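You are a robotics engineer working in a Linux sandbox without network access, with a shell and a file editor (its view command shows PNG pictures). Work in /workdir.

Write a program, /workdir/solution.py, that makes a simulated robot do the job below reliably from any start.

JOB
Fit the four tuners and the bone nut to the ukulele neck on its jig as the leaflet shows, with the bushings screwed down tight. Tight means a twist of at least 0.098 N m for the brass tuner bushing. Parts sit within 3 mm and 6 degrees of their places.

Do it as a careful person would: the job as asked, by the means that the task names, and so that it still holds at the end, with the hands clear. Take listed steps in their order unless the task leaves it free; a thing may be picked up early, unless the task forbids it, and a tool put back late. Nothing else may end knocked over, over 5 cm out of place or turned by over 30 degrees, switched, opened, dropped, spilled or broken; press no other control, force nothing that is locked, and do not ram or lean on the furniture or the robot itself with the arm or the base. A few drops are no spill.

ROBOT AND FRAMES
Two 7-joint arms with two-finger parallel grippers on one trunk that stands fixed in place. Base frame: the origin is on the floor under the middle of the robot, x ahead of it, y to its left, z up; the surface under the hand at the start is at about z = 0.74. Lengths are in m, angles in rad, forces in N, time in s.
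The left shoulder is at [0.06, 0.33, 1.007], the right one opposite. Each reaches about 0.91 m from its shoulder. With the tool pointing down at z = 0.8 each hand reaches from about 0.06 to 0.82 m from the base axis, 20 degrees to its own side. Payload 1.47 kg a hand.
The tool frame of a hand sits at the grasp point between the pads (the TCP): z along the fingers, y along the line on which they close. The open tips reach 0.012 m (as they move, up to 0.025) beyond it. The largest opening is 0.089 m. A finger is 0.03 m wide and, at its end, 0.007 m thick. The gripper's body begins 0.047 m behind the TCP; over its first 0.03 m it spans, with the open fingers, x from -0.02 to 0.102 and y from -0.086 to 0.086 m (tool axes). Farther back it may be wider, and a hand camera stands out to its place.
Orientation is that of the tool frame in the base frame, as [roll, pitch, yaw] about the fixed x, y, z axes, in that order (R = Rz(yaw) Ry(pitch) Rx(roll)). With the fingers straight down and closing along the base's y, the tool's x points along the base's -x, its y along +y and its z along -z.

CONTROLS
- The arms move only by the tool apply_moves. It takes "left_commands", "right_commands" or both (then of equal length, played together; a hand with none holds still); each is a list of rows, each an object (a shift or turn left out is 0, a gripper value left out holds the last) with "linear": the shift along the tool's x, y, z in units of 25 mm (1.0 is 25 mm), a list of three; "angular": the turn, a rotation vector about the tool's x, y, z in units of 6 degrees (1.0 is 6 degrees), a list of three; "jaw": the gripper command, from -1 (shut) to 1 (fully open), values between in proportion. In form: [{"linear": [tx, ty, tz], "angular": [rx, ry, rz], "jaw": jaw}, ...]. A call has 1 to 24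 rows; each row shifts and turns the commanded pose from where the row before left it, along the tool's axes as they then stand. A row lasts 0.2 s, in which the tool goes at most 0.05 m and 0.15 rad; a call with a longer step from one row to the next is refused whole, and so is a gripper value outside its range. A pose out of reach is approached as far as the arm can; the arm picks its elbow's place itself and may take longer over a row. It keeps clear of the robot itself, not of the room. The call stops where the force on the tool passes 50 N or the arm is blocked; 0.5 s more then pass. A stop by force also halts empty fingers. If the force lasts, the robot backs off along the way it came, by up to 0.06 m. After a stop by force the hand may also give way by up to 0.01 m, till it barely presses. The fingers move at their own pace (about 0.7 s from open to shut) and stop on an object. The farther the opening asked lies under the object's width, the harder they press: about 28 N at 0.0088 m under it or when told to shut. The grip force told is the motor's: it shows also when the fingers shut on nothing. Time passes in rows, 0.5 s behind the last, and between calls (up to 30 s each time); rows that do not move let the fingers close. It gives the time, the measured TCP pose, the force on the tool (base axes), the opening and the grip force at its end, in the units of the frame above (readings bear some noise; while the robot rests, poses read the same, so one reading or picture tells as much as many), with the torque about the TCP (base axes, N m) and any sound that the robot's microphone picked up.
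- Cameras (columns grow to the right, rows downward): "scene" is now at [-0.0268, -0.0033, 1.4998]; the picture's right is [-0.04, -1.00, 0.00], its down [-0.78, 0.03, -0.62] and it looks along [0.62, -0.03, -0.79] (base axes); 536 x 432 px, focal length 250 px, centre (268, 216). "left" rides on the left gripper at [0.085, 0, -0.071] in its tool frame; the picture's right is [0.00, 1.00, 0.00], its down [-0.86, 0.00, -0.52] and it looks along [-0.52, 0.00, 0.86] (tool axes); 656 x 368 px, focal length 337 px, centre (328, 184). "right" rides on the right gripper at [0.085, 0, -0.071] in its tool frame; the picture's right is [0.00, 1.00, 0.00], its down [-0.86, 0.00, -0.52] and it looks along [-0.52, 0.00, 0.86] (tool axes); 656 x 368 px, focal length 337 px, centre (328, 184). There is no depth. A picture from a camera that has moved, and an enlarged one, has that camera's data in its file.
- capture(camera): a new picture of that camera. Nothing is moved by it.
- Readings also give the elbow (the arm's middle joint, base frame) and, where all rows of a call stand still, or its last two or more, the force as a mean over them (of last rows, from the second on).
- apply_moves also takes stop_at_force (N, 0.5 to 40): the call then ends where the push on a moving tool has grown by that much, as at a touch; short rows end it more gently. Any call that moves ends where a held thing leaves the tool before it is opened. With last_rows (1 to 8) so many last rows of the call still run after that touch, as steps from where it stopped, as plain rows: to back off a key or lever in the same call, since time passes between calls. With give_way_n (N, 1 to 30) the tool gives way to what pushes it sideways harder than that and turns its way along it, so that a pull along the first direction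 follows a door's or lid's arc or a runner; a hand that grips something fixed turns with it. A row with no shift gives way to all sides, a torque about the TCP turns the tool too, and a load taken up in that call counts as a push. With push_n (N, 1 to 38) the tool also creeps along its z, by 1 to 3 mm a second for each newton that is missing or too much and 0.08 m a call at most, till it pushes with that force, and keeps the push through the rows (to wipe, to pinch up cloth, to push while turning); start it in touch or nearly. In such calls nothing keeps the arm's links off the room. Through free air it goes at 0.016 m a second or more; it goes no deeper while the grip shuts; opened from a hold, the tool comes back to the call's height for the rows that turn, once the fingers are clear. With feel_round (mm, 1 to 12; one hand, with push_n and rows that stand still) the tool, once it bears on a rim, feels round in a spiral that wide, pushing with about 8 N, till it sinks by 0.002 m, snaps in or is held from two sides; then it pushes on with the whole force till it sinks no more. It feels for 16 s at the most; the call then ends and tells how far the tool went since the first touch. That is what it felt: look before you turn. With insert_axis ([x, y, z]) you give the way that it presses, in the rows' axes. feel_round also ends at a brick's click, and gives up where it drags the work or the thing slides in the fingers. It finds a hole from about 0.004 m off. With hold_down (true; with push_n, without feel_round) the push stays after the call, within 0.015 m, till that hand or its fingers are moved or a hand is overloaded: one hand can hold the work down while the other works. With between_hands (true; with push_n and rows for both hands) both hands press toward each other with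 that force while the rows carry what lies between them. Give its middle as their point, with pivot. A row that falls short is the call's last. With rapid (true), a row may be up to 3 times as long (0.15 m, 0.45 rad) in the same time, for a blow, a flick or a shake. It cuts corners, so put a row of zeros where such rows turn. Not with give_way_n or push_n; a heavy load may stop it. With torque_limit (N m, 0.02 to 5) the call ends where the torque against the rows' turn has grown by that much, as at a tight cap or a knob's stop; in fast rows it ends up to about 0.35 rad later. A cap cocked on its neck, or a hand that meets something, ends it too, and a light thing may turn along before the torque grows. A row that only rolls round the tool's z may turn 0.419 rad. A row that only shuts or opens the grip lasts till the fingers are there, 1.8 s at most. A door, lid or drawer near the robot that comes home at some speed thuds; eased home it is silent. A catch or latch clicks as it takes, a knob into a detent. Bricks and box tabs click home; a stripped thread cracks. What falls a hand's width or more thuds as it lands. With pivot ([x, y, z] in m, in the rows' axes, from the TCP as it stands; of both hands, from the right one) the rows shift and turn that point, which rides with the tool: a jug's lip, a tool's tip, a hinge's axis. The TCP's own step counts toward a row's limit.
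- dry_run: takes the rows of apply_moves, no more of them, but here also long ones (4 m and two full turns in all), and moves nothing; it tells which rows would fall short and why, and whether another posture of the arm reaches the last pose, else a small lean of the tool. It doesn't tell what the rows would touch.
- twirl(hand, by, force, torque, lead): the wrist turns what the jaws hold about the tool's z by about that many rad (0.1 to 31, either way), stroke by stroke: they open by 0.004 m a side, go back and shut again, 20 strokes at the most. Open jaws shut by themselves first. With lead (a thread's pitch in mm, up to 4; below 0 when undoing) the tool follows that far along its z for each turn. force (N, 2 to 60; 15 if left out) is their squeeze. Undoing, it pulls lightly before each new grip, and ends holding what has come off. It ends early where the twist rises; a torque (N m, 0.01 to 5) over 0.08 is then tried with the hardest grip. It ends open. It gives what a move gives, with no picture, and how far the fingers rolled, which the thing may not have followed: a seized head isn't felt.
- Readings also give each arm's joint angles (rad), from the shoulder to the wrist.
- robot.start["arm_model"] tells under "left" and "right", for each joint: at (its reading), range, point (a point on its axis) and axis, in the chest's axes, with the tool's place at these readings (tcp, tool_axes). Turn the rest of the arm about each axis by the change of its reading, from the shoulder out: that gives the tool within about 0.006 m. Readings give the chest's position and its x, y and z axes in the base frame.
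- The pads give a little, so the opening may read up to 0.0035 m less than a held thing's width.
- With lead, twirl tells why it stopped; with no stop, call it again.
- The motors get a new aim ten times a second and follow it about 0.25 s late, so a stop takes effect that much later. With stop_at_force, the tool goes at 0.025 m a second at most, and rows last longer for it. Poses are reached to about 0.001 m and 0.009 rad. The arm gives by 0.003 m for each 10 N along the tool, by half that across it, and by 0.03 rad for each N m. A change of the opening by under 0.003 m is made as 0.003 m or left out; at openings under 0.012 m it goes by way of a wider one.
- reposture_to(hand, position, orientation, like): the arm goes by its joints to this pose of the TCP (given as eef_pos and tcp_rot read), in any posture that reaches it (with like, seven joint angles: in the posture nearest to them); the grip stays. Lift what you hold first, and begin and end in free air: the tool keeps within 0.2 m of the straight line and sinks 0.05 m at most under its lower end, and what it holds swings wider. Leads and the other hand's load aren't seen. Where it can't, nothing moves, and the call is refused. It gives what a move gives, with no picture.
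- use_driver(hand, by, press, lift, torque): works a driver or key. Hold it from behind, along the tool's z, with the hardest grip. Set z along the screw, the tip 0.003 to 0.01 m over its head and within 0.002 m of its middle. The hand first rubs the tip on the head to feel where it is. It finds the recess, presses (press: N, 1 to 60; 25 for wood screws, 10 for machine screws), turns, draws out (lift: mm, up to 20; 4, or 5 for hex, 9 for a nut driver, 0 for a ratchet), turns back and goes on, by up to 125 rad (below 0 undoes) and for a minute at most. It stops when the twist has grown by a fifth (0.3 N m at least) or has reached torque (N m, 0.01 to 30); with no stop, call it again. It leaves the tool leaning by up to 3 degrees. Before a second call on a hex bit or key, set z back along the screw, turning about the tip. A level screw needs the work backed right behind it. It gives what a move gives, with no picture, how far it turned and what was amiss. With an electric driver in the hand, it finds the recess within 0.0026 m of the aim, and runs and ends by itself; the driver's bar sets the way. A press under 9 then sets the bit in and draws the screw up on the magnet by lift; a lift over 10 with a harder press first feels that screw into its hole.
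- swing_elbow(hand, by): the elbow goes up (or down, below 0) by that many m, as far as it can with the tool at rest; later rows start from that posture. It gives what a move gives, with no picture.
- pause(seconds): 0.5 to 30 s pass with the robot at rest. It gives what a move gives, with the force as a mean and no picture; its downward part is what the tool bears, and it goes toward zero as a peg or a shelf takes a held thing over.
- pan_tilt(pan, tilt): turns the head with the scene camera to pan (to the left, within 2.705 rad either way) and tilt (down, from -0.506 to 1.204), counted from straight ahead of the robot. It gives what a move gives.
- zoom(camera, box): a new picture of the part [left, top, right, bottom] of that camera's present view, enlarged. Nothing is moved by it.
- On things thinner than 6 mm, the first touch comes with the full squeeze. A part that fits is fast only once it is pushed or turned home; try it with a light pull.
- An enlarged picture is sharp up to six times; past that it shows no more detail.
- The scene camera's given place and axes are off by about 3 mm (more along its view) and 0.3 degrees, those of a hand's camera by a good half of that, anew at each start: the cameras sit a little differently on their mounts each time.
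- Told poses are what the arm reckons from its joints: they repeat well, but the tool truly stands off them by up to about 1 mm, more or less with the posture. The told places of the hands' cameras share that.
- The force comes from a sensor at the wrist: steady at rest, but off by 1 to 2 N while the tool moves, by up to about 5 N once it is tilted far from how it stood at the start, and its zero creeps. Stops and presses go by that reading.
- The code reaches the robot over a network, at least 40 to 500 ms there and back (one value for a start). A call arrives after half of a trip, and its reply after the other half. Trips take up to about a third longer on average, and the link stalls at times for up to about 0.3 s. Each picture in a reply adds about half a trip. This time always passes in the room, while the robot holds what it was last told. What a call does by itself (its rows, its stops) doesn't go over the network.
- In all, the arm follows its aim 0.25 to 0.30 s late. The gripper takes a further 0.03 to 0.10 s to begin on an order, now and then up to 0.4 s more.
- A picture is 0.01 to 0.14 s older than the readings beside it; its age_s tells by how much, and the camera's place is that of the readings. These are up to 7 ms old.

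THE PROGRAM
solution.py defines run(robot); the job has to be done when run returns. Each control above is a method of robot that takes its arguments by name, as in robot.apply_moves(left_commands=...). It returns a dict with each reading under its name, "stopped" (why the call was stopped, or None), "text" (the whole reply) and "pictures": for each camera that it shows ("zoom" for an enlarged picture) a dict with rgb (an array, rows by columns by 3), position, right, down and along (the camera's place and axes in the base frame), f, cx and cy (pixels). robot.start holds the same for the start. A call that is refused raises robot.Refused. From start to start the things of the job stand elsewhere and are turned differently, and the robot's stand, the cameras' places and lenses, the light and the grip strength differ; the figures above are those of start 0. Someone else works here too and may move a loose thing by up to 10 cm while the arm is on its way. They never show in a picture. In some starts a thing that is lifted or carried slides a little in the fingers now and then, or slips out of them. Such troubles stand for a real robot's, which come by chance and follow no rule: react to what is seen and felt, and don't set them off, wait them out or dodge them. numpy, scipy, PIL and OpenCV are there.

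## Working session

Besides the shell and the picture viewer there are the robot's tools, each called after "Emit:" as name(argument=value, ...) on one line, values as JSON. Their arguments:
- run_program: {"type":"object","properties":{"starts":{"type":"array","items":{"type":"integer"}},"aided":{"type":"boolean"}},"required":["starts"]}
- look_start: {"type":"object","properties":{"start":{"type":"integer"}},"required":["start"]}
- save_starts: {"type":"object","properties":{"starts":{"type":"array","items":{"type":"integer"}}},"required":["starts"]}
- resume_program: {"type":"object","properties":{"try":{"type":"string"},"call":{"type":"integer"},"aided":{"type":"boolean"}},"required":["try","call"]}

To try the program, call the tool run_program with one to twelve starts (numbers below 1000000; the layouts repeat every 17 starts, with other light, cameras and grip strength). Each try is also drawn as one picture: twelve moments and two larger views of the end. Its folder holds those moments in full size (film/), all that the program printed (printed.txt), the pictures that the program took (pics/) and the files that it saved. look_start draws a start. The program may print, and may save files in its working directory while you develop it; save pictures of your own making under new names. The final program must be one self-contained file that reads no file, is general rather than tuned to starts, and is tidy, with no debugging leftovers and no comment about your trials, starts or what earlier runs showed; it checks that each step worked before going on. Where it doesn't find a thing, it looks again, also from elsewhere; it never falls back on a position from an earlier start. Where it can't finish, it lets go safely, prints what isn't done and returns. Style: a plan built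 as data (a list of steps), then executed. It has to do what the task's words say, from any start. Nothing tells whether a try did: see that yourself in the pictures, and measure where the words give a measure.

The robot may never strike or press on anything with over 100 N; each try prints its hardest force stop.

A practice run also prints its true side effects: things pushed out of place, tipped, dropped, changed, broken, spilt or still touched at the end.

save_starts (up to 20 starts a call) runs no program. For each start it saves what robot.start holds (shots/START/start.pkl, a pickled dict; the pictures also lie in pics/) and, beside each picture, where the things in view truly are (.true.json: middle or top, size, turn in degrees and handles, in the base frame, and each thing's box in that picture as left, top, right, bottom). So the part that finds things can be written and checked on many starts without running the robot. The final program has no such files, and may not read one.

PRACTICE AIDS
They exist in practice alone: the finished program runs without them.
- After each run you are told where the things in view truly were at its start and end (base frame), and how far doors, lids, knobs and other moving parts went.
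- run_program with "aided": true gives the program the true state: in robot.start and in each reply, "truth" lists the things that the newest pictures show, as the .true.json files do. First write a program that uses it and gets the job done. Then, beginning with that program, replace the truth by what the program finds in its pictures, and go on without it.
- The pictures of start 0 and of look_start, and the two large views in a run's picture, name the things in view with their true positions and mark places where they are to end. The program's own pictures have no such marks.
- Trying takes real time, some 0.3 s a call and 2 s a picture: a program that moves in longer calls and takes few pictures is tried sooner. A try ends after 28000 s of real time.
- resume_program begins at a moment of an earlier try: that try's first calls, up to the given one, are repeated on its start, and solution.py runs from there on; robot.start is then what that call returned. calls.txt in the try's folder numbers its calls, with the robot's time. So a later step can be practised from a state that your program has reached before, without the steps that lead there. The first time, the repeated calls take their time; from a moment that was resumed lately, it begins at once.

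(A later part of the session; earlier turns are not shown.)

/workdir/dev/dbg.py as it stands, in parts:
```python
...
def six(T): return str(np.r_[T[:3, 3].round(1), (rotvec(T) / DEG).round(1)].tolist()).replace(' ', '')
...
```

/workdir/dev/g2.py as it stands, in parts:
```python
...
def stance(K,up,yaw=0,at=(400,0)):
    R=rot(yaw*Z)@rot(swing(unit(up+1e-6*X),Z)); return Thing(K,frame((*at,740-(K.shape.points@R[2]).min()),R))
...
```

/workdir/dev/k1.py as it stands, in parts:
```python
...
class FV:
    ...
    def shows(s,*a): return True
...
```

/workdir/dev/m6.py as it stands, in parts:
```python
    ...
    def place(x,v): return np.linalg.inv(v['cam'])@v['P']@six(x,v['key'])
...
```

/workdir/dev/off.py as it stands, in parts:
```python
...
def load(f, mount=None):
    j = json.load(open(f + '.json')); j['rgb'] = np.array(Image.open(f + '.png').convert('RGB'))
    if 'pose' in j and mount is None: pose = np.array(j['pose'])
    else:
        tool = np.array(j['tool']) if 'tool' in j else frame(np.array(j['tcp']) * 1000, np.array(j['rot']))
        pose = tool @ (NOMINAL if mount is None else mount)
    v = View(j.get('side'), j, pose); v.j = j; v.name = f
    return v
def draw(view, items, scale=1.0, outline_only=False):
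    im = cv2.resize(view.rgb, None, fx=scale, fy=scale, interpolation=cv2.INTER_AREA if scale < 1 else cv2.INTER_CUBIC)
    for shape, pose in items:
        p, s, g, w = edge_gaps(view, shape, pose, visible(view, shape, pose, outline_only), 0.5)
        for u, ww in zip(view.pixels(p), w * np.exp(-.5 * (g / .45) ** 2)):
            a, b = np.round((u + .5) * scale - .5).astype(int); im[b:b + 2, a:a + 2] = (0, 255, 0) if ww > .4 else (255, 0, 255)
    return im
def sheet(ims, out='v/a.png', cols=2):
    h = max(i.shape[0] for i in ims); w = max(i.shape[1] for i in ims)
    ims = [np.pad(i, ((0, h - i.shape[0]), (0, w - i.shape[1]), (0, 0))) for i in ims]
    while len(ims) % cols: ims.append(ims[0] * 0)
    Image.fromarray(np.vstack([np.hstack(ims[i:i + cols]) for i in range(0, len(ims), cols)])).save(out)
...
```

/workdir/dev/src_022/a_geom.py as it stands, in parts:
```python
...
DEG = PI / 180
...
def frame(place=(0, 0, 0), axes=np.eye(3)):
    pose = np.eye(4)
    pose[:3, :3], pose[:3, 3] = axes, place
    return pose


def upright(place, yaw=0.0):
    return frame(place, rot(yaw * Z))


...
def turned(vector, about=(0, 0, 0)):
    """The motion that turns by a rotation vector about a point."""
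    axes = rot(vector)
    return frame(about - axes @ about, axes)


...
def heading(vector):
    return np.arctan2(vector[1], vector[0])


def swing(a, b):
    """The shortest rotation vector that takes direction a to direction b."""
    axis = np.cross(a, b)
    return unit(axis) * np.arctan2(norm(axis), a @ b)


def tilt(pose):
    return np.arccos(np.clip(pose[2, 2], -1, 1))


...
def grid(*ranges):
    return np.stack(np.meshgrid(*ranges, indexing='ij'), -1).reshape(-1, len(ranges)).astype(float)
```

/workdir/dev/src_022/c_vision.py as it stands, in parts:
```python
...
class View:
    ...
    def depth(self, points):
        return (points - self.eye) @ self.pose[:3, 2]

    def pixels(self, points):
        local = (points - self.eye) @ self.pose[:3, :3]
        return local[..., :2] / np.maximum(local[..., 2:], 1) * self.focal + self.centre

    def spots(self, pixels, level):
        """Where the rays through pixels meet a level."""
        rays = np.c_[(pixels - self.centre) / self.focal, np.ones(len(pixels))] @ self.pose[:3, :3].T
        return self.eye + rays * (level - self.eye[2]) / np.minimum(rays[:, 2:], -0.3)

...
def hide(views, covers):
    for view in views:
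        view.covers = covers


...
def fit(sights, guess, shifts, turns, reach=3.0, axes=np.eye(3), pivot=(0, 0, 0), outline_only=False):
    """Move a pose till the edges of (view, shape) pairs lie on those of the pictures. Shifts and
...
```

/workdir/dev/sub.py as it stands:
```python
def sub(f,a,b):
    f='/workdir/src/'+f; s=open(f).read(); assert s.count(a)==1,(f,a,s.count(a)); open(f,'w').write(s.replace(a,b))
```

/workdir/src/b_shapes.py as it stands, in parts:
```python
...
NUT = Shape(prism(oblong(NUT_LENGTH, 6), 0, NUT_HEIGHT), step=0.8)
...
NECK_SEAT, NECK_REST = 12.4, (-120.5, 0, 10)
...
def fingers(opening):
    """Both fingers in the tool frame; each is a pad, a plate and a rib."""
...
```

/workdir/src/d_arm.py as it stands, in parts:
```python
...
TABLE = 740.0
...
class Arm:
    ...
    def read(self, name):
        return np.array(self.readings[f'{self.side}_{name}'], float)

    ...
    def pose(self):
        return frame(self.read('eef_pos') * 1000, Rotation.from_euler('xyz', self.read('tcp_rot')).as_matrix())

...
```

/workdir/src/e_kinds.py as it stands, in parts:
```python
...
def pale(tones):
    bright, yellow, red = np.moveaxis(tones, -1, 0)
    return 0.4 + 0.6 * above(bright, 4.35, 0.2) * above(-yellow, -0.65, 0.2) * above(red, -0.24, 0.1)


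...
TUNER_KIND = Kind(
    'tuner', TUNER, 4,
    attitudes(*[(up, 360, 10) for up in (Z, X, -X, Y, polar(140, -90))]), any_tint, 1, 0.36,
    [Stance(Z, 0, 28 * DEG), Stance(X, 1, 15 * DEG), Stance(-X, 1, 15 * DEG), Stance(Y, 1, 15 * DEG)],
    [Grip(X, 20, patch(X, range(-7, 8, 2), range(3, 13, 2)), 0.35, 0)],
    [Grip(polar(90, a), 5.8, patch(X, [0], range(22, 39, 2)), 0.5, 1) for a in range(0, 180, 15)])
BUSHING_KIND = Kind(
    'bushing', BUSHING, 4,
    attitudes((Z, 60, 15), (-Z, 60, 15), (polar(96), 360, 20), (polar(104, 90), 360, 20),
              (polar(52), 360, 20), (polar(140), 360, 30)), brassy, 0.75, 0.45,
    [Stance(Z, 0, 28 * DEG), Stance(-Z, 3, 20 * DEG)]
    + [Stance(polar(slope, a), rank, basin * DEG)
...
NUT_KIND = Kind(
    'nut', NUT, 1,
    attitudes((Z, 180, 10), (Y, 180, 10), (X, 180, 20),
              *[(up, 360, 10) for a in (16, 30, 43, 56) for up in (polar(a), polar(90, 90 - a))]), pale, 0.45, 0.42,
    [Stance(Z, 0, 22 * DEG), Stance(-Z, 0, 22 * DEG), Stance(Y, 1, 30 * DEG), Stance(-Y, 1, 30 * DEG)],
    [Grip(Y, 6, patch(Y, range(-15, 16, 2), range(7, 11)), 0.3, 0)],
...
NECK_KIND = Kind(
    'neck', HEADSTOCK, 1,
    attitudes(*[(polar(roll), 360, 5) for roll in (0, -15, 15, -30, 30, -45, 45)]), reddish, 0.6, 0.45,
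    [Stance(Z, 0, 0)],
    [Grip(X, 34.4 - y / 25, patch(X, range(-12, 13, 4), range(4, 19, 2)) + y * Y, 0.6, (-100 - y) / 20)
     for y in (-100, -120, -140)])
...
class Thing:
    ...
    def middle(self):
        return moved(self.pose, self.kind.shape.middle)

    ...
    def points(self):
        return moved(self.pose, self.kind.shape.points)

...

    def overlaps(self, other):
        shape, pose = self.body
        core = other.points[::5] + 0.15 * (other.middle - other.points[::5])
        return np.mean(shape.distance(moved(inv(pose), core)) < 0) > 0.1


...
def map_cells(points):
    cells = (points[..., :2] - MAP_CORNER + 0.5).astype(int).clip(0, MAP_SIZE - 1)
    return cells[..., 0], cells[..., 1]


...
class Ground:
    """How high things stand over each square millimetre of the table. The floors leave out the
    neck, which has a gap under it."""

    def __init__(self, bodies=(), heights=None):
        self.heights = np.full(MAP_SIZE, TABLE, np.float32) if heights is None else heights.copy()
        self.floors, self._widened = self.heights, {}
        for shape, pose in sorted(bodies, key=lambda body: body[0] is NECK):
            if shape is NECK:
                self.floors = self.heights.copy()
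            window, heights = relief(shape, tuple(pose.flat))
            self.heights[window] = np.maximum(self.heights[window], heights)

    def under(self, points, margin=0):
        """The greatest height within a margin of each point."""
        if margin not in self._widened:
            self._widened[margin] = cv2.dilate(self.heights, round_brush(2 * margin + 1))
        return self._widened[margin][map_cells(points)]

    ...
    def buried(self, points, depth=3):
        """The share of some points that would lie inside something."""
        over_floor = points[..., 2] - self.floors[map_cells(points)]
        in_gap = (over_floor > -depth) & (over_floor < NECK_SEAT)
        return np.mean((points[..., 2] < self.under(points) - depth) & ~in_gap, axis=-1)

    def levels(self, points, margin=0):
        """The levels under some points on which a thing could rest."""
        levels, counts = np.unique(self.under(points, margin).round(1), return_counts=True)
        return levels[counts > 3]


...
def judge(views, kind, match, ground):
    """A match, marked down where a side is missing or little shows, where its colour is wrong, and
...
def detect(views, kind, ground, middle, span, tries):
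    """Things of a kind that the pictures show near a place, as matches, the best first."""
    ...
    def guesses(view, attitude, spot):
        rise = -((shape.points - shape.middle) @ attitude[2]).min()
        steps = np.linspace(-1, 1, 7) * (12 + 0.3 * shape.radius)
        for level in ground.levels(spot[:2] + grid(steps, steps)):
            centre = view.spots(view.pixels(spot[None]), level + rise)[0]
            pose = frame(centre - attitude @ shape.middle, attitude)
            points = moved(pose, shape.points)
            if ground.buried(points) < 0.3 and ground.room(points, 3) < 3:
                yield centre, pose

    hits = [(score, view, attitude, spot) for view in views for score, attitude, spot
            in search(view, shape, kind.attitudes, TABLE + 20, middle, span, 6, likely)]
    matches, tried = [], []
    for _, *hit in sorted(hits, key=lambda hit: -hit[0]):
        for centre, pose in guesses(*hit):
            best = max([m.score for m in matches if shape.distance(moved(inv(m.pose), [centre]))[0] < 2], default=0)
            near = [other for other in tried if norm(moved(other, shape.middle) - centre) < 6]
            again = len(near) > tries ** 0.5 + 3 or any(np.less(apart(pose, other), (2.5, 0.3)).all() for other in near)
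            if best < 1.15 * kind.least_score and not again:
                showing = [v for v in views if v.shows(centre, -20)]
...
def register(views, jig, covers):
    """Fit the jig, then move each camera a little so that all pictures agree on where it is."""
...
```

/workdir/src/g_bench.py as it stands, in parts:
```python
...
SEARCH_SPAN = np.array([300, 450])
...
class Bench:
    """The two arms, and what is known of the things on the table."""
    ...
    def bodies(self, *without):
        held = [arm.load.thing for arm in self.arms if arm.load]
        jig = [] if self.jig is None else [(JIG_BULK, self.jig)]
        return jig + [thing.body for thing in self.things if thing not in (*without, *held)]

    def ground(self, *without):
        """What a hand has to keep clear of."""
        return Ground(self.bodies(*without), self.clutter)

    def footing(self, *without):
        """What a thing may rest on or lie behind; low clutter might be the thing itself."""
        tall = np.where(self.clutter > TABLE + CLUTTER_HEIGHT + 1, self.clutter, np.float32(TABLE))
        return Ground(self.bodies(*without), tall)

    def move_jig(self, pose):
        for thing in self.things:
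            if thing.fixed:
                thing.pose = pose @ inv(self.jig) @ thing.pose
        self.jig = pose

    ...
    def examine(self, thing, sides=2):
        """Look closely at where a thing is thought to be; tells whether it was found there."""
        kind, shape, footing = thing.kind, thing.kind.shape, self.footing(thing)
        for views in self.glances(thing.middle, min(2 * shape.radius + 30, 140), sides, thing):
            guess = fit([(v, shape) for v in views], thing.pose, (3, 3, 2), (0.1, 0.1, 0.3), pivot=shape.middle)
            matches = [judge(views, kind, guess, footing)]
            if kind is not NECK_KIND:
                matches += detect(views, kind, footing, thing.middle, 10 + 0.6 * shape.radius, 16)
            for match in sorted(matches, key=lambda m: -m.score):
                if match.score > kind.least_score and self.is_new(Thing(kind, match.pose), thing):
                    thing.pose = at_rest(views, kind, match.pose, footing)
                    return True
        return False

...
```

View /workdir/v/d.png

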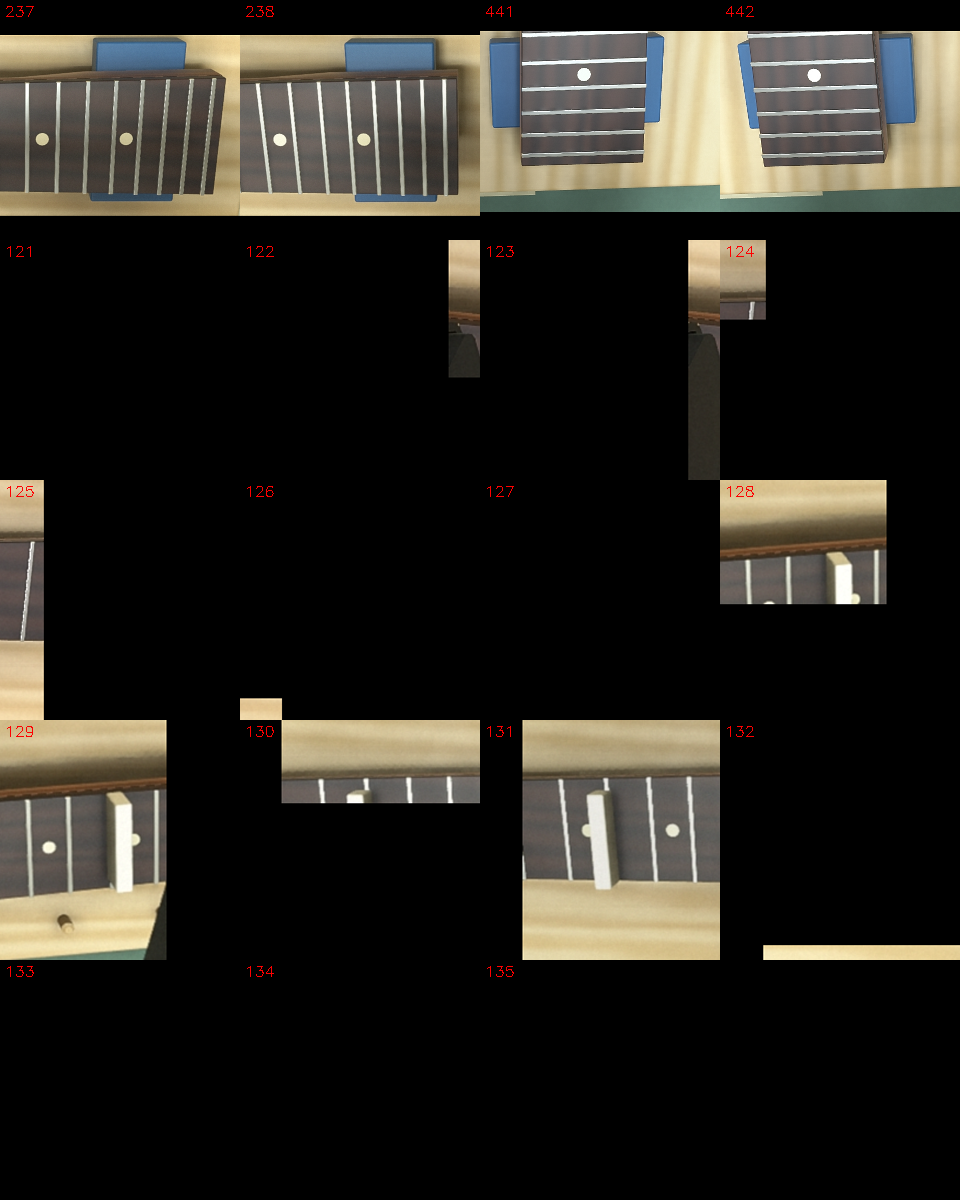

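```bash
cd /workdir; cat src/c_vision.py; sed -n '1,94p' src/b_shapes.py; cat dev/o1.py
```

```text
# ---------------------------------------------------------------- matching models to pictures

class View:
    """A picture, its camera's pose, and the (shape, pose) pairs that may be in the way: the hand's
    own parts, and other covers."""

    def __init__(self, camera, picture, pose, own=()):
        self.camera, self.rgb = camera, np.asarray(picture['rgb'])
        self.pose, self.own, self.covers = pose, list(own), []
        self.focal = picture['f']
        self.centre = np.array([picture['cx'], picture['cy']]) - 0.5
        self._tones = {}

    @property
    def eye(self):
        return self.pose[:3, 3]

    def depth(self, points):
        return (points - self.eye) @ self.pose[:3, 2]

    def pixels(self, points):
        local = (points - self.eye) @ self.pose[:3, :3]
        return local[..., :2] / np.maximum(local[..., 2:], 1) * self.focal + self.centre

    def spots(self, pixels, level):
        """Where the rays through pixels meet a level."""
        rays = np.c_[(pixels - self.centre) / self.focal, np.ones(len(pixels))] @ self.pose[:3, :3].T
        return self.eye + rays * (level - self.eye[2]) / np.minimum(rays[:, 2:], -0.3)

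    def shows(self, points, margin=3):
        pixels = self.pixels(points)
        return ((pixels > margin) & (pixels < np.array(self.rgb.shape[1::-1]) - 1 - margin)).all(-1)

    def covered(self, points):
        hidden = np.zeros(len(points), bool)
        for shape, pose in self.own + self.covers:
            back = inv(pose)
            hidden |= shape.hides(moved(back, points), moved(back, self.eye))
        return hidden

    def tones(self, blur):
        """Brightness, yellowness and redness on a log scale, where shade changes only the first."""
        if blur not in self._tones:
            smooth = cv2.GaussianBlur(self.rgb.astype(np.float32), (0, 0), blur)
            r, g, b = cv2.split(np.log(smooth + 20))
            self._tones[blur] = cv2.merge([(r + g + b) / 3, 2 * (g - b), 2 * (r - g)])
        return self._tones[blur]

    def sample(self, pixels, blur=0.8):
        return cv2.remap(self.tones(blur), pixels.astype(np.float32), None, cv2.INTER_LINEAR,
                         borderMode=cv2.BORDER_REPLICATE)

    def edges(self, pixels, normals, reach):
        """For each pixel, the offset of the likeliest edge along its normal, and that edge's worth."""
        blur = max(0.8, round(reach / 2.5) / 2)
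        count = int(reach / blur / 0.7) + 2
        steps = np.arange(-count, count + 1) * blur * 0.7
        line = pixels[:, None] + normals[:, None] * steps[:, None]
        aside = (normals[:, ::-1] * (1, -1))[:, None] * blur * 1.4
        before, on, after = (self.sample(line + k * aside, blur) for k in (-1, 0, 1))
        profile = (before + on + after) / 3
        across = norm(profile[:, 2:] - profile[:, :-2], axis=2)
        lengthwise = norm(after - before, axis=2)[:, 2:-2] / 2
        left, peak, right = across[:, :-2], across[:, 1:-1], across[:, 2:]
        worth = ((peak >= left) & (peak > right)) * peak ** 2 / (peak ** 2 + 4 * lengthwise ** 2 + 0.06 ** 2)
        near = np.exp(-0.5 * (steps[2:-2] / (0.6 * reach)) ** 2)
        best = np.arange(len(pixels)), (worth * near * peak / (peak + 0.15)).argmax(1)
        shift = (left[best] - right[best]) / np.minimum(left[best] - 2 * peak[best] + right[best], -1e-6)
        return steps[2:-2][best[1]] + 0.35 * blur * shift.clip(-1, 1), worth[best]


def hide(views, covers):
    for view in views:
        view.covers = covers


def visible(view, shape, pose, outline_only=False):
    """Indices of the edge points of a shape that a picture should show."""
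    eye = moved(inv(pose), view.eye)
    index = np.flatnonzero(shape.facing(eye))
    index = index[view.shows(moved(pose, shape.points[index]))]
    index = index[~shape.hides(shape.points[index], eye, outline_only)]
    return index[~view.covered(moved(pose, shape.points[index]))]


def edge_gaps(view, shape, pose, index, reach):
    """Edge points of a shape, the directions in which a picture tells their place,
    how far the picture's edges are off them, and what these edges are worth."""
    points = moved(pose, shape.points[index])
    if len(index) < 5:
        return points[:0], points[:0], np.zeros(0), np.zeros(0)
    sideways = unit(np.cross(points - view.eye, shape.along[index] @ pose[:3, :3].T))
    pixels = view.pixels(points)
    normals = unit(sideways @ view.pose[:3, :2])
    scale = dot(view.pixels(points + 0.1 * sideways) - pixels, normals) / 0.1
    offsets, worth = view.edges(pixels, normals, max(1.6, reach * np.median(scale)))
    return points, sideways, offsets / scale, worth


Match = namedtuple('Match', 'pose score worst count')
DIRECTIONS = np.arange(8) * PI / 8


def fit(sights, guess, shifts, turns, reach=3.0, axes=np.eye(3), pivot=(0, 0, 0), outline_only=False):
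    """Move a pose till the edges of (view, shape) pairs lie on those of the pictures. Shifts and
    turns tell how unsure the guess is along and about the axes, at a pivot in the shape. The score is
    the share of the visible edges that the pictures bear out; worst is that share on the worst side."""
    basis = np.kron(np.eye(2), axes)
    prior = basis @ np.diag(1 / np.r_[shifts, turns].clip(1e-5) ** 2) @ basis.T
    pose = guess
    for turn, span in enumerate(np.r_[reach, np.geomspace(reach, 0.5, 3 + int(2 * np.log2(max(reach, 1)))), 0.5]):
        if turn % 2 == 0:
            indices = [visible(view, shape, pose, outline_only) for view, shape in sights]
        found = [edge_gaps(view, shape, pose, index, span) for (view, shape), index in zip(sights, indices)]
        points, sideways, gaps, worth = (np.concatenate(column) for column in zip(*found))
        if len(points) < 12:
            return Match(pose, 0.0, 0.0, 0)
        weights = worth / (1 + (gaps / (0.4 * span)) ** 2) / 0.5 ** 2 * min(1, 300 / len(points))
        rows = np.c_[sideways, np.cross(points - moved(pose, pivot), sideways)]
        so_far = np.r_[moved(pose, pivot) - moved(guess, pivot), rotvec(pose @ inv(guess))]
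        step = np.linalg.solve(rows.T @ (rows * weights[:, None]) + prior,
                               rows.T @ (weights * gaps) - prior @ so_far)
        pose = frame(step[:3]) @ turned(step[3:], moved(pose, pivot)) @ pose
    slack = max(0.45, *(1.4 * view.depth(pose[:3, 3]) / view.focal for view, _ in sights))
    borne = worth * np.exp(-0.5 * ((gaps - rows @ step) / slack) ** 2)
    outward = sideways * np.sign(dot(sideways, points - moved(pose, sights[0][1].middle)))[:, None]
    shares = (outward @ ring(disc(1, sides=16), 0).T).clip(0) ** 4
    worst = ((borne @ shares + 2 * borne.mean()) / (shares.sum(0) + 2)).min()
    return Match(pose, float(borne.mean()), float(worst), len(points))


def fit_level(views, shape, guess, reach=3.0):
    """Fit a thing whose height and tilt are known."""
    return fit([(v, shape) for v in views], guess, (5, 5, 0), (0, 0, 0.3), reach)


def edge_map(view, corner, size, level, grain):
    """For each direction and each spot of a level, how much of such an edge the picture shows there."""
    spots = ring(corner + (grid(*map(np.arange, 2 * size)) - 0.5) * grain / 2, level)
    blur = max(0.8, round(0.7 * grain * view.focal / view.depth(spots.mean(0))) / 2)
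    tones = view.sample(view.pixels(spots).reshape(*2 * size, 2), blur)
    inside = view.shows(spots).reshape(2 * size)
    dx, dy = np.gradient(tones, axis=(0, 1))
    xx, xy, yy = dot(dx, dx), dot(dx, dy), dot(dy, dy)
    layers = []
    for angle in DIRECTIONS:
        c, s = np.float32([np.cos(angle), np.sin(angle)])
        across = c * c * xx + 2 * c * s * xy + s * s * yy
        worth = inside * across / (across + 8 * (xx + yy - across) + 0.045 ** 2)
        layers.append(cv2.dilate(worth, np.ones((4, 4)))[1::2, 1::2])
    layers = np.array(layers)
    return (100 + 150 * (layers - 0.5 * layers.mean(0))).astype(np.uint8)


def search(view, shape, groups, level, middle, span, count, likely):
    """Slide sketches of a shape over a picture, within a span round a middle. Gives the best few
    (score, attitude, spot) of each group of attitudes; the spot is where the shape's middle
    appears at that level. likely(spots, tones) weighs the scores."""
    corners = view.spots(grid((0, 1), (0, 1)) * view.rgb.shape[1::-1], level)[:, :2]
    low, high = np.maximum(corners.min(0), middle[:2] - span), np.minimum(corners.max(0), middle[:2] + span)
    if (high - low).min() < 10:
        return []
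    grain = min(1.3, shape.radius / 12)
    cells = np.ceil((high - low) / 90).astype(int)
    side = np.ceil((high - low) / grain / cells).astype(int)
    margin = int(1.8 * shape.radius / grain)
    layers = edge_map(view, low - margin * grain, cells * side + 2 * margin, level, grain)
    windows = sliding_window_view(layers, side, axis=(1, 2))
    spots = ring(low + grid(*map(np.arange, cells * side)) * grain, level).reshape(*cells * side, 3)
    weights = cv2.blur(likely(spots, view.sample(view.pixels(spots))), (5, 5))
    hits = []
    for attitudes in groups:
        scores, which = np.zeros(cells * side), np.zeros(cells * side, int)
        onward = attitudes.transpose(0, 2, 1)[:, None]
        for first in grid(*map(np.arange, cells)).astype(int) * side:
            centre = spots[tuple(first + side // 2)]
            index = np.array([shape.sketch(d) for d in unit(view.eye - centre) @ attitudes])
            rays = centre - view.eye + (shape.points[index] - shape.middle) @ onward
            normals = np.cross(rays, shape.along[index] @ onward)
            sectors = np.round(np.arctan2(normals[..., 1], normals[..., 0]) / DIRECTIONS[1]).astype(int) % 8
            offsets = (view.eye + rays * (level - view.eye[2]) / rays[..., 2:] - centre)[..., :2] / grain
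            places = np.round(offsets).clip(-margin, margin).astype(int) + margin + first
            halves = np.array([windows[s, p[..., 0], p[..., 1]].sum(1, np.uint16) for s, p in zip(sectors, places)])
            sums = halves[:, 0] + halves[:, 1] + 2 * halves.min(1)
            cell = tuple(map(slice, first, first + side))
            scores[cell], which[cell] = sums.max(0) / (4 * index.shape[2]) - 100, sums.argmax(0)
        scores *= weights
        peaks = np.argwhere(scores == ndimage.maximum_filter(scores, 5))
        best = sorted(map(tuple, peaks), key=lambda peak: -scores[peak])[:count]
        hits += [(scores[peak], attitudes[which[peak]], spots[peak]) for peak in best]
    return hits


# ---------------------------------------------------------------- models of the things

def oblong(width, length, radius=0.0, at=(0, 0)):
    """Corners of a rounded rectangle, anticlockwise."""
    arc = np.linspace(0, PI / 2, 4) if radius else np.zeros(1)
    corners = []
    for quarter, signs in enumerate([(1, 1), (-1, 1), (-1, -1), (1, -1)]):
        angles = arc + quarter * PI / 2
        middle = np.multiply(signs, (width / 2 - radius, length / 2 - radius)) + at
        corners.append(middle + radius * np.c_[np.cos(angles), np.sin(angles)])
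    return np.vstack(corners)


def disc(radius, at=(0, 0), sides=18):
    angles = np.arange(sides) * 2 * PI / sides
    return at + radius * np.c_[np.cos(angles), np.sin(angles)]


def hexagon(flats):
    """A hexagon with two flats square to y."""
    return disc(flats / np.sqrt(3), sides=6)


def ring(outline, height):
    return np.c_[outline, np.full(len(outline), float(height))]


# Edges are rows of (start, end, normal of one face, normal of the other); planes bound a convex body.
# A smooth piece shows only its outline.
Piece = namedtuple('Piece', 'edges planes smooth', defaults=(None, False))


def solid(*stages, pose=np.eye(4), smooth=False):
    """A convex body that runs through stages of (outline, height), from below."""
    rings = [moved(pose, ring(*stage)) for stage in stages]
    nexts = [np.roll(r, -1, 0) for r in rings]
    up = np.tile(pose[:3, 2], (len(rings[0]), 1))
    sides = [unit(np.cross(b - a, c - a)) for a, b, c in zip(rings, nexts, rings[1:])]
    faces = [-up, *sides, up]
    edges = [np.stack(row, 1) for row in zip(rings, nexts, faces, faces[1:])]
    edges += [np.stack([a, b, s, np.roll(s, 1, 0)], 1) for a, b, s in zip(rings, rings[1:], sides)]
    planes = np.vstack([np.c_[n, -dot(n, r)] for n, r in zip(faces, [rings[0], *rings])])
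    return Piece(np.vstack(edges), np.unique(planes.round(6), axis=0), smooth)


def prism(outline, low, high, **options):
    return solid((outline, low), (outline, high), **options)


def mouth(outline, height, facing=1):
    """The rim of a hole in a face that looks up (or down)."""
    start = ring(outline, height)
    up = np.tile(facing * Z, (len(start), 1))
    return Piece(np.stack([start, np.roll(start, -1, 0), up, up * 0], 1))


def border(outline, low, high):
    """Where a slab's colour ends: the foot of a wall that shows, the top of one that does not."""
    top, foot = ring(outline, high), ring(outline, low)
    out = unit(np.cross(np.roll(top, -1, 0) - top, Z))
    up = np.tile(Z, (len(top), 1))
    rows = [(top, np.roll(top, -1, 0), -out, out * 0), (foot, np.roll(foot, -1, 0), out, up * 0)]
    return Piece(np.vstack([np.stack(row, 1) for row in rows]))


def unseen(piece):
    """A piece that takes up room, but has no clear edges to look for."""
    return piece._replace(edges=piece.edges * np.array([1, 1, 0, 0])[:, None])


class Shape:
    """A rigid thing: points on its edges to match in pictures, and the bodies that hide them."""

    def __init__(self, *pieces, step=1.0, keep=lambda points: True):
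        self.bodies = [p.planes for p in pieces if p.planes is not None]
        corners = [p.edges[:, 0] for p in pieces if p.planes is not None]
        self.balls = [(c.mean(0), norm(c - c.mean(0), axis=1).max()) for c in corners]
        start, end, one, other = np.vstack([p.edges for p in pieces]).transpose(1, 0, 2)
        counts = np.maximum(1, np.round(norm(end - start, axis=1) / step)).astype(int)
        index = np.repeat(np.arange(len(start)), counts)
        share = np.concatenate([(np.arange(n) + 0.5) / n for n in counts])[:, None]
        points = start[index] + (end - start)[index] * share
        kept = np.ones(len(points), bool) & keep(points)
        self.points, index = points[kept], index[kept]
        smooth = np.concatenate([[p.smooth] * len(p.edges) for p in pieces])[index]
        self.along = unit(end - start)[index]
        self.one, self.other = one[index], other[index]
        self.sharp = (dot(self.one, self.other) < np.cos(40 * DEG)) & ~smooth
        self.middle = (self.points.min(0) + self.points.max(0)) / 2
        self.radius = norm(self.points - self.middle, axis=1).max()
        self._sketches = {}

"""offline survey on saved pictures: o1.py run state first last kind [x y z]"""
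exec(open('/workdir/dev/off.py').read())
import resource
run, st, a, b, kn = sys.argv[1:6]
jig, cl, things = pickle.load(open(f'runs/{run}/state{st}.pkl', 'rb'))
K = {k.name: k for k in (TUNER_KIND, BUSHING_KIND, NUT_KIND, NECK_KIND)}
B = Bench.__new__(Bench); B.arms = []; B.jig = jig; B.clutter = np.float32(cl) + TABLE; B.misses = []
B.things = [Thing(K[n], p, f) for n, p, f in things]
views = []
for n in range(int(a), int(b) + 1):
    v = load(f'runs/{run}/p{n:03d}'); v.own = [(fingers(v.j['width']), np.array(v.j['tool']))]; views.append(v)
rss = lambda: resource.getrusage(0).ru_maxrss // 1024
print('rss', rss()); t = time.time()
m = register(views, B.jig, B.bodies()[1:]); B.move_jig(m.pose); print('reg', round(m.score, 2), rss(), round(time.time() - t, 1))
hide(views, B.bodies())
ms = detect(views, K[kn], B.footing(), B.middle, SEARCH_SPAN, 140); print('det', rss(), round(time.time() - t, 1))
for m in ms[:6]: print(round(m.score, 2), m.count, Thing(K[kn], m.pose).middle.round(1), round(tilt(m.pose) / DEG))
if len(sys.argv) > 6:
    p = np.array(list(map(float, sys.argv[6:9])))
    print('near', [(i, round(m.score, 2), m.count) for i, m in enumerate(ms) if norm(Thing(K[kn], m.pose).middle - p) < 15])
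sc = pickle.load(open(glob.glob('shots/*/start.pkl')[0], 'rb'))['pictures']['scene']
ov = View('scene', sc, frame(np.multiply(sc['position'], 1000), np.c_[sc['right'], sc['down'], sc['along']])); hide([ov], B.bodies())
clutter([ov, *views], B.middle); print('clutter', rss(), round(time.time() - t, 1))
```

```bash
cd /workdir; export OMP_NUM_THREADS=1 OPENBLAS_NUM_THREADS=1; grep -n "  state" runs/023_start15/log.txt runs/023_start3/log.txt | head -20; cat dev/off.py; grep -n "detect nut\|pic p" runs/023_start3/log.txt | awk -F: '$1>883 && $1<935' | tr -s ' ' | tr '\n' ' '
```

```text
runs/023_start15/log.txt:532:  state 1
runs/023_start15/log.txt:535:  state 2
runs/023_start15/log.txt:1306:  state 3
runs/023_start15/log.txt:1616:  state 4
runs/023_start15/log.txt:1643:  state 5
runs/023_start15/log.txt:1740:  state 6
runs/023_start15/log.txt:1770:  state 7
runs/023_start3/log.txt:277:  state 1
runs/023_start3/log.txt:280:  state 2
runs/023_start3/log.txt:789:  state 3
runs/023_start3/log.txt:792:  state 4
runs/023_start3/log.txt:1727:  state 5
runs/023_start3/log.txt:1730:  state 6
runs/023_start3/log.txt:1792:  state 7
runs/023_start3/log.txt:1795:  state 8
"""offline helpers: exec the src modules, load saved views"""
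import glob, json, pickle, sys, time
from PIL import Image
for f in sorted(glob.glob('/workdir/src/*.py')): exec(compile(open(f).read(), f, 'exec'))
NOMINAL = frame((85, 0, -71), rot(-0.5435 * Y) @ rot(PI / 2 * Z))
def load(f, mount=None):
    j = json.load(open(f + '.json')); j['rgb'] = np.array(Image.open(f + '.png').convert('RGB'))
    if 'pose' in j and mount is None: pose = np.array(j['pose'])
    else:
        tool = np.array(j['tool']) if 'tool' in j else frame(np.array(j['tcp']) * 1000, np.array(j['rot']))
        pose = tool @ (NOMINAL if mount is None else mount)
    v = View(j.get('side'), j, pose); v.j = j; v.name = f
    return v
def draw(view, items, scale=1.0, outline_only=False):
    im = cv2.resize(view.rgb, None, fx=scale, fy=scale, interpolation=cv2.INTER_AREA if scale < 1 else cv2.INTER_CUBIC)
    for shape, pose in items:
        p, s, g, w = edge_gaps(view, shape, pose, visible(view, shape, pose, outline_only), 0.5)
        for u, ww in zip(view.pixels(p), w * np.exp(-.5 * (g / .45) ** 2)):
            a, b = np.round((u + .5) * scale - .5).astype(int); im[b:b + 2, a:a + 2] = (0, 255, 0) if ww > .4 else (255, 0, 255)
    return im
def sheet(ims, out='v/a.png', cols=2):
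    h = max(i.shape[0] for i in ims); w = max(i.shape[1] for i in ims)
    ims = [np.pad(i, ((0, h - i.shape[0]), (0, w - i.shape[1]), (0, 0))) for i in ims]
    while len(ims) % cols: ims.append(ims[0] * 0)
    Image.fromarray(np.vstack([np.hstack(ims[i:i + cols]) for i in range(0, len(ims), cols)])).save(out)
def six(T): return np.r_[T[:3, 3].round(2), (rotvec(T) / DEG).round(2)].tolist()
891: pic p151 892: pic p152 893: pic p153 897: pic p154 898: pic p155 899: pic p156 904: pic p157 905: pic p158 906: pic p159 910: pic p160 911: pic p161 912: pic p162 917: detect nut 12.7s [0.6, 0.56, 0.44, 0.35, 0.35, 0.35] 922: pic p163 925: pic p164 927: detect nut 0.7s [0.27, 0.27, 0.22, 0.22, 0.21, 0.21] 930: pic p165 933: pic p166 
```

```bash
cd /workdir; export OMP_NUM_THREADS=1 OPENBLAS_NUM_THREADS=1; cp -r src dev/src_023; python3 - <<'E'
exec(open('dev/sub.py').read())
sub('e_kinds.py','''    """How high things stand over each square millimetre of the table. The floors leave out the
    neck, which has a gap under it."""
''','''    """How high things stand over each square millimetre of the table. The floors leave out the
    neck, whose underside is the ceiling of a gap."""
''')
sub('e_kinds.py','''        self.floors, self._widened = self.heights, {}
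''','''        self.floors, self.ceiling, self._widened = self.heights, TABLE, {}
''')
sub('e_kinds.py','''                self.floors = self.heights.copy()
''','''                self.floors, self.ceiling = self.heights.copy(), pose[2, 3]
''')
sub('e_kinds.py','''        over_floor = points[..., 2] - self.floors[map_cells(points)]
        in_gap = (over_floor > -depth) & (over_floor < NECK_SEAT)
        return np.mean((points[..., 2] < self.under(points) - depth) & ~in_gap, axis=-1)
''','''        heights = points[..., 2]
        in_gap = (heights > self.floors[map_cells(points)] - depth) & (heights < self.ceiling)
        return np.mean((heights < self.under(points) - depth) & ~in_gap, axis=-1)
''')
E
cat > dev/o3.py <<'E'
"""offline survey: o3.py run state first last kind x y z  (drops things of that kind from the state)"""
exec(open('/workdir/dev/off.py').read())
run, st, a, b, kn = sys.argv[1:6]
jig, cl, things = pickle.load(open(f'runs/{run}/state{st}.pkl', 'rb'))
K = {k.name: k for k in (TUNER_KIND, BUSHING_KIND, NUT_KIND, NECK_KIND)}
B = Bench.__new__(Bench); B.arms = []; B.jig = jig; B.clutter = np.float32(cl) + TABLE; B.misses = []
B.things = [Thing(K[n], p, f) for n, p, f in things if n != kn]
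views = []
for n in range(int(a), int(b) + 1):
    v = load(f'runs/{run}/p{n:03d}'); v.own = [(fingers(v.j['width']), np.array(v.j['tool']))]; views.append(v)
t = time.time()
m = register(views, B.jig, B.bodies()[1:]); B.move_jig(m.pose)
hide(views, B.bodies())
p = np.array(list(map(float, sys.argv[6:9])))
_search = search; H = []
def search(view, *a):
    r = _search(view, *a); H.extend((h[0], norm(view.pixels(h[2]) - view.pixels(p)) * view.depth(p) / view.focal) for h in r); return r
ms = detect(views, K[kn], B.footing(), B.middle, SEARCH_SPAN, 140); print('det', round(time.time() - t, 1))
H.sort(reverse=True); print('hits', len(H), [(i, round(h[0]), round(h[1])) for i, h in enumerate(H) if h[1] < 6][:6], 'top', round(H[0][0]), round(H[min(140, len(H) - 1)][0]))
for m in ms[:5]: print(round(m.score, 2), m.count, Thing(K[kn], m.pose).middle.round(1), round(tilt(m.pose) / DEG))
print('near', [(i, round(m.score, 2), m.count, round(tilt(m.pose) / DEG)) for i, m in enumerate(ms) if norm(Thing(K[kn], m.pose).middle - p) < 15])
E
python3 dev/o3.py 023_start15 3 121 132 nut 613 -65 795; python3 dev/o3.py 023_start3 5 151 162 nut 634 4 795
```

```text
det 13.7
hits 792 [(66, 71, 1), (81, 69, 3), (100, 67, 1), (144, 64, 2), (159, 64, 3)] top 82 65
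0.59 398 [ 513.  -329.9  743.4] 91
0.54 415 [ 489.2 -329.9  743.9] 83
0.42 462 [ 488.9 -323.3  745.7] 83
0.37 436 [ 616.  -120.4  800.3] 83
0.37 393 [ 511.8 -330.5  743.8] 12
near [(5, 0.34, 438, 24), (9, 0.3, 450, 30), (13, 0.27, 461, 28), (22, 0.25, 511, 89), (38, 0.23, 497, 12), (44, 0.2, 404, 109), (46, 0.2, 404, 109), (47, 0.2, 515, 26), (66, 0.17, 480, 51), (107, 0.09, 402, 53), (108, 0.09, 464, 86)]
det 13.5
hits 792 [(0, 90, 5), (1, 90, 5), (2, 89, 1), (8, 80, 5), (12, 79, 0), (31, 76, 5)] top 90 67
0.59 413 [ 512.2 -329.7  743.7] 88
0.57 417 [ 488.2 -329.7  744. ] 85
0.35 443 [ 609.7 -132.8  799.5] 94
0.35 439 [ 609.7 -144.8  799.1] 87
0.35 438 [ 609.9 -120.2  799.4] 97
near []
```

```bash
cd /workdir; export OMP_NUM_THREADS=1 OPENBLAS_NUM_THREADS=1; cat > /tmp/t.py <<'E'
import sys; sys.argv=['', *sys.argv[1:]]
src=open('/workdir/dev/o3.py').read().split('_search = search')[0]; exec(src)
g=B.footing(); print([ (t.kind.name, t.middle.round()) for t in B.things])
pose=upright(p-NUT.middle+[0,0,0.4], 0); showing=[v for v in views if v.shows(p,-20)]
m=fit([(v,NUT) for v in showing],pose,(3,3,1),(.1,.1,.3)); print('true', m.score, m.worst, m.count, six(m.pose), judge(showing,NUT_KIND,m,g).score)
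def likely(spots, tones): return pale(tones) * np.interp(g.under(spots, 12) - TABLE, (35, 45, 65, 70), (1, 0.75, 0.75, 0))
for v in showing:
    for s,att,spot in search(v,NUT,NUT_KIND.attitudes,TABLE+20,B.middle,SEARCH_SPAN,6,likely):
        d=norm(v.pixels(spot)-v.pixels(p))*v.depth(p)/v.focal
        if d<6:
            steps=np.linspace(-1,1,7)*(12+.3*NUT.radius)
            print(v.name[-4:],round(s),round(d,1),'tilt',round(np.degrees(np.arccos(att[2,2]))),'yaw',round(heading(att[:,0])/DEG),spot.round(),g.levels(spot[:2]+grid(steps,steps)))
E
python3 /tmp/t.py 023_start15 3 121 132 nut 613 -65 795; python3 /tmp/t.py 023_start3 5 151 162 nut 634 4 795
```

```text
[('tuner', array([647.,  74., 778.])), ('tuner', array([585.,  74., 778.])), ('tuner', array([645., 120., 778.])), ('tuner', array([584., 121., 778.])), ('bushing', array([340., -87., 746.])), ('bushing', array([385., -46., 746.])), ('bushing', array([338.,  71., 746.])), ('neck', array([616.,  85., 780.])), ('bushing', array([543.,  -3., 764.]))]
true 0.7515937705426778 0.5794188983418831 506 [613.4, -65.06, 790.44, 1.75, 0.01, 0.57] 0.49261035589286845
p129 71 0.8 tilt 16 yaw 0 [634. -53. 760.] [758. 789.]
p129 69 2.8 tilt 30 yaw -10 [636. -53. 760.] [758. 789.]
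p129 67 0.6 tilt 30 yaw 0 [632. -53. 760.] [758. 789.]
p129 64 1.8 tilt 43 yaw 0 [635. -53. 760.] [758. 789.]
p131 64 2.8 tilt 0 yaw 170 [606. -51. 760.] [758. 789.]
[('neck', array([616.,  87., 780.])), ('tuner', array([646.,  74., 778.])), ('tuner', array([646., 120., 778.])), ('tuner', array([583., 121., 778.])), ('tuner', array([584.,  75., 778.])), ('bushing', array([370.,  72., 746.])), ('bushing', array([ 697., -175.,  746.])), ('bushing', array([311., -71., 747.])), ('bushing', array([384.,   7., 746.]))]
true 0.6692818972007532 0.45232119798567194 514 [633.86, 3.85, 790.53, -0.85, 0.82, -0.3] 0.417890941688416
p159 70 2.6 tilt 0 yaw 0 [653.  -7. 760.] [758.]
p159 64 2.9 tilt 0 yaw 0 [659.  -7. 760.] [758.]
p159 47 4.9 tilt 90 yaw 0 [652. -10. 760.] [758. 789.]
p159 46 4.5 tilt 90 yaw 0 [655. -11. 760.] [758.]
p159 89 1.1 tilt 16 yaw 0 [657.  -7. 760.] [758.]
p159 71 4.9 tilt 16 yaw 10 [662.  -7. 760.] [758.]
p159 68 2.9 tilt 90 yaw 4 [659.  -7. 760.] [758.]
p159 90 4.9 tilt 30 yaw 10 [662.  -7. 760.] [758.]
p159 79 0.4 tilt 30 yaw 0 [655.  -6. 760.] [758.]
p159 76 5.1 tilt 90 yaw 0 [662.  -9. 760.] [758.]
p159 90 4.9 tilt 43 yaw 10 [662.  -7. 760.] [758.]
p159 66 5.8 tilt 43 yaw -170 [652. -11. 760.] [758. 789.]
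p159 72 5.7 tilt 90 yaw 7 [662. -10. 760.] [758.]
p159 80 4.9 tilt 56 yaw 10 [662.  -7. 760.] [758.]
p159 73 5.1 tilt 90 yaw 4 [662.  -9. 760.] [758.]
p161 48 3.7 tilt 90 yaw 0 [626. -10. 760.] [758. 789.]
p161 59 6.0 tilt 90 yaw 87 [623. -11. 760.] [758. 789.]
```

```bash
cd /workdir; export OMP_NUM_THREADS=1 OPENBLAS_NUM_THREADS=1; sed -n '862,870p' runs/023_start15/log.txt | cut -c1-150; cat > /tmp/t2.py <<'E'
import sys
src=open('/workdir/dev/o3.py').read().split('t = time.time()')[0]; exec(src)
p = np.array(list(map(float, sys.argv[6:9]))); hide(views, B.bodies())
g=B.footing()
pose=upright(p-NUT.middle+[0,0,0.4], 0)
m=fit([(v,NUT) for v in views],pose,(3,3,1),(.1,.1,.3)); print('true', m.score, m.worst, m.count, six(m.pose), judge(views,NUT_KIND,m,g).score)
sheet([draw(v,[(NUT,m.pose)],.7) for v in views])
for m in detect(views,NUT_KIND,g,p+(0,0,2),10+.6*NUT.radius,16)[:8]: print(round(m.score,2),m.count,Thing(NUT_KIND,m.pose).middle.round(1),round(tilt(m.pose)/DEG))
E
python3 /tmp/t2.py 023_start15 3 143 144 nut 613 -65 795
```

```text
      #650 r apply  at [600.3 -27.2 906.1] yaw -169 lean 14 e [-16.2 133.3  -3.4] w 88.8 F [ 0.8 -0.2  0.1] q[-0.  -0.1  0.7] 
      #651 r pause  at [600.2 -27.1 906. ] yaw -169 lean 14 e [-0.1  0.2 -0.7] w 88.8 F [ 0.8  0.1 -0.1] q[-0.  -0.1  0.7] 
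      pic p143
      #653 r apply  at [ 615.3 -104.8  906.8] yaw -169 lean 14 e [ 15.  -77.5   0.1] w 88.8 F [ 0.7 -0.1 -0.1] q[-0.  -0.1  0.7] 
      #654 r pause  at [ 615.8 -105.4  906.7] yaw -169 lean 14 e [-0.1  0.3  0. ] w 88.8 F [ 0.6  0.3 -0.1] q[-0.  -0.1  0.7] 
      pic p144
    fit examine p143,p144 0.47 n329 d[0.0,0.6,-0.4,5.6,2.8,4.6] -> [614.4 -65.1 792.2] yaw -3 tilt 23
    detect nut 0.6s [0.22, 0.18, 0.17, 0.17, 0.16, 0.14]
  examine nut [612. -66. 797.] -> False [611.9 -65.7 797.4] yaw -8 tilt 24
true 0.7557753653159648 0.5600213443595098 298 [613.15, -66.16, 788.67, -0.99, 0.37, 0.17] 0.48832383527033196
0.24 382 [618.9 -57.4 799.3] 82
0.21 311 [617.7 -56.  791.5] 89
0.18 326 [631.  -49.  795.5] 80
0.17 316 [631.3 -64.5 795.5] 81
0.17 316 [620.8 -77.2 790.7] 94
0.14 271 [630.4 -65.8 789.7] 96
0.13 249 [629.8 -49.7 789. ] 98
0.0 0 [623.1 -63.1 761. ] 90
```

```bash
cd /workdir; export OMP_NUM_THREADS=1 OPENBLAS_NUM_THREADS=1; python3 - <<'E'
exec(open('dev/sub.py').read())
sub('e_kinds.py','''        for level in ground.levels(spot[:2] + grid(steps, steps)):
            centre = view.spots(view.pixels(spot[None]), level + rise)[0]
''','''        pixel = view.pixels(spot[None])
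        around = [place[:2] + grid(steps, steps) for place in (spot, view.spots(pixel, TABLE + 55)[0])]
        for level in ground.levels(np.vstack(around)):
            centre = view.spots(pixel, level + rise)[0]
''')
sub('e_kinds.py','''            in search(view, shape, kind.attitudes, TABLE + 20, middle, span, 6, likely)]''','''            in search(view, shape, kind.attitudes, max(middle[2], TABLE + 20), middle, span, 6, likely)]''')
E
python3 /tmp/t2.py 023_start15 3 143 144 nut 613 -65 795; python3 dev/o3.py 023_start15 3 121 132 nut 613 -65 795; python3 dev/o3.py 023_start3 5 151 162 nut 634 4 795
```

```text
true 0.7557753653159648 0.5600213443595098 298 [613.15, -66.16, 788.67, -0.99, 0.37, 0.17] 0.48832383527033196
0.28 328 [614.2 -66.3 796.8] 15
0.27 325 [617.7 -56.  792.6] 97
0.24 388 [619.1 -57.5 800. ] 82
0.23 352 [618.  -56.8 795.1] 81
0.19 402 [620.1 -58.1 803.8] 82
0.19 385 [619.  -77.6 798.3] 88
0.18 278 [617.4 -56.4 790.7] 89
0.17 305 [618.1 -77.2 791.3] 85
det 13.3
hits 792 [(66, 71, 1), (81, 69, 3), (100, 67, 1), (144, 64, 2), (159, 64, 3)] top 82 65
0.59 398 [ 513.  -329.9  743.4] 91
0.54 415 [ 489.2 -329.9  743.9] 83
0.42 462 [ 488.9 -323.3  745.7] 83
0.37 436 [ 616.  -120.4  800.3] 83
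0.37 393 [ 511.8 -330.5  743.8] 12
near [(5, 0.34, 438, 24), (9, 0.3, 450, 30), (13, 0.27, 461, 28), (21, 0.25, 511, 89), (37, 0.23, 497, 12), (43, 0.2, 404, 109), (45, 0.2, 404, 109), (46, 0.2, 515, 26), (65, 0.17, 480, 51), (107, 0.09, 402, 53), (108, 0.09, 464, 86)]
det 12.4
hits 792 [(0, 90, 5), (1, 90, 5), (2, 89, 1), (8, 80, 5), (12, 79, 0), (31, 76, 5)] top 90 67
0.59 413 [ 512.2 -329.7  743.7] 88
0.57 417 [ 488.2 -329.7  744. ] 85
0.42 514 [633.9   3.8 795.6] 1
0.35 443 [ 609.7 -132.8  799.5] 94
0.35 439 [ 609.7 -144.8  799.1] 87
near [(2, 0.42, 514, 1), (10, 0.28, 504, 13), (11, 0.28, 495, 36), (12, 0.27, 509, 22), (14, 0.27, 511, 13), (27, 0.22, 472, 47), (95, 0.13, 485, 29), (100, 0.11, 470, 83), (106, 0.1, 492, 81), (109, 0.1, 483, 87)]
```

```bash
cd /workdir; export OMP_NUM_THREADS=1 OPENBLAS_NUM_THREADS=1; python3 - <<'E'
exec(open('dev/sub.py').read())
sub('e_kinds.py','''    def overlaps(self, other):
''','''    @property
    def settled(self):
        """The pose, turned to the nearest way to lie."""
        up = max((self.pose[:3, :3] @ stance.up for stance in self.kind.stances), key=lambda up: up[2])
        return turned(swing(up, Z), self.middle) @ self.pose

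    def overlaps(self, other):
''')
sub('g_bench.py','''            guess = fit([(v, shape) for v in views], thing.pose, (3, 3, 2), (0.1, 0.1, 0.3), pivot=shape.middle)
            matches = [judge(views, kind, guess, footing)]
''','''            fits = [fit([(v, shape) for v in views], guess, (3, 3, 2), (0.1, 0.1, 0.3), pivot=shape.middle)
                    for guess in (thing.pose, thing.settled)]
            matches = [judge(views, kind, match, footing) for match in fits]
''')
E
cat >> /tmp/t2.py <<'E'
for m0 in detect(views,NUT_KIND,g,p+(0,0,2),10+.6*NUT.radius,16)[:1]:
  for th in (Thing(NUT_KIND,m0.pose), Thing(NUT_KIND, frame((611.9,-65.7,797.4))@turned(-8*DEG*Z)@turned(24*DEG*X)@frame(-NUT.middle)),Thing(NUT_KIND, frame((611.9,-65.7,797.4))@turned(-8*DEG*Z)@turned(-24*DEG*X)@frame(-NUT.middle))):
    m=judge(views,NUT_KIND,fit([(v,NUT) for v in views],th.settled,(3,3,2),(.1,.1,.3),pivot=NUT.middle),g); print('settled',m.score,six(m.pose))
E
python3 /tmp/t2.py 023_start15 3 143 144 nut 613 -65 795 | tail -3
```

```text
settled 0.48937208978567476 [613.15, -66.16, 788.65, -0.57, -1.58, -179.82]
settled 0.4892256981548132 [613.14, -66.17, 788.65, -1.02, 0.37, 0.17]
settled 0.4892256981548139 [613.14, -66.17, 788.65, -1.02, 0.37, 0.17]
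```

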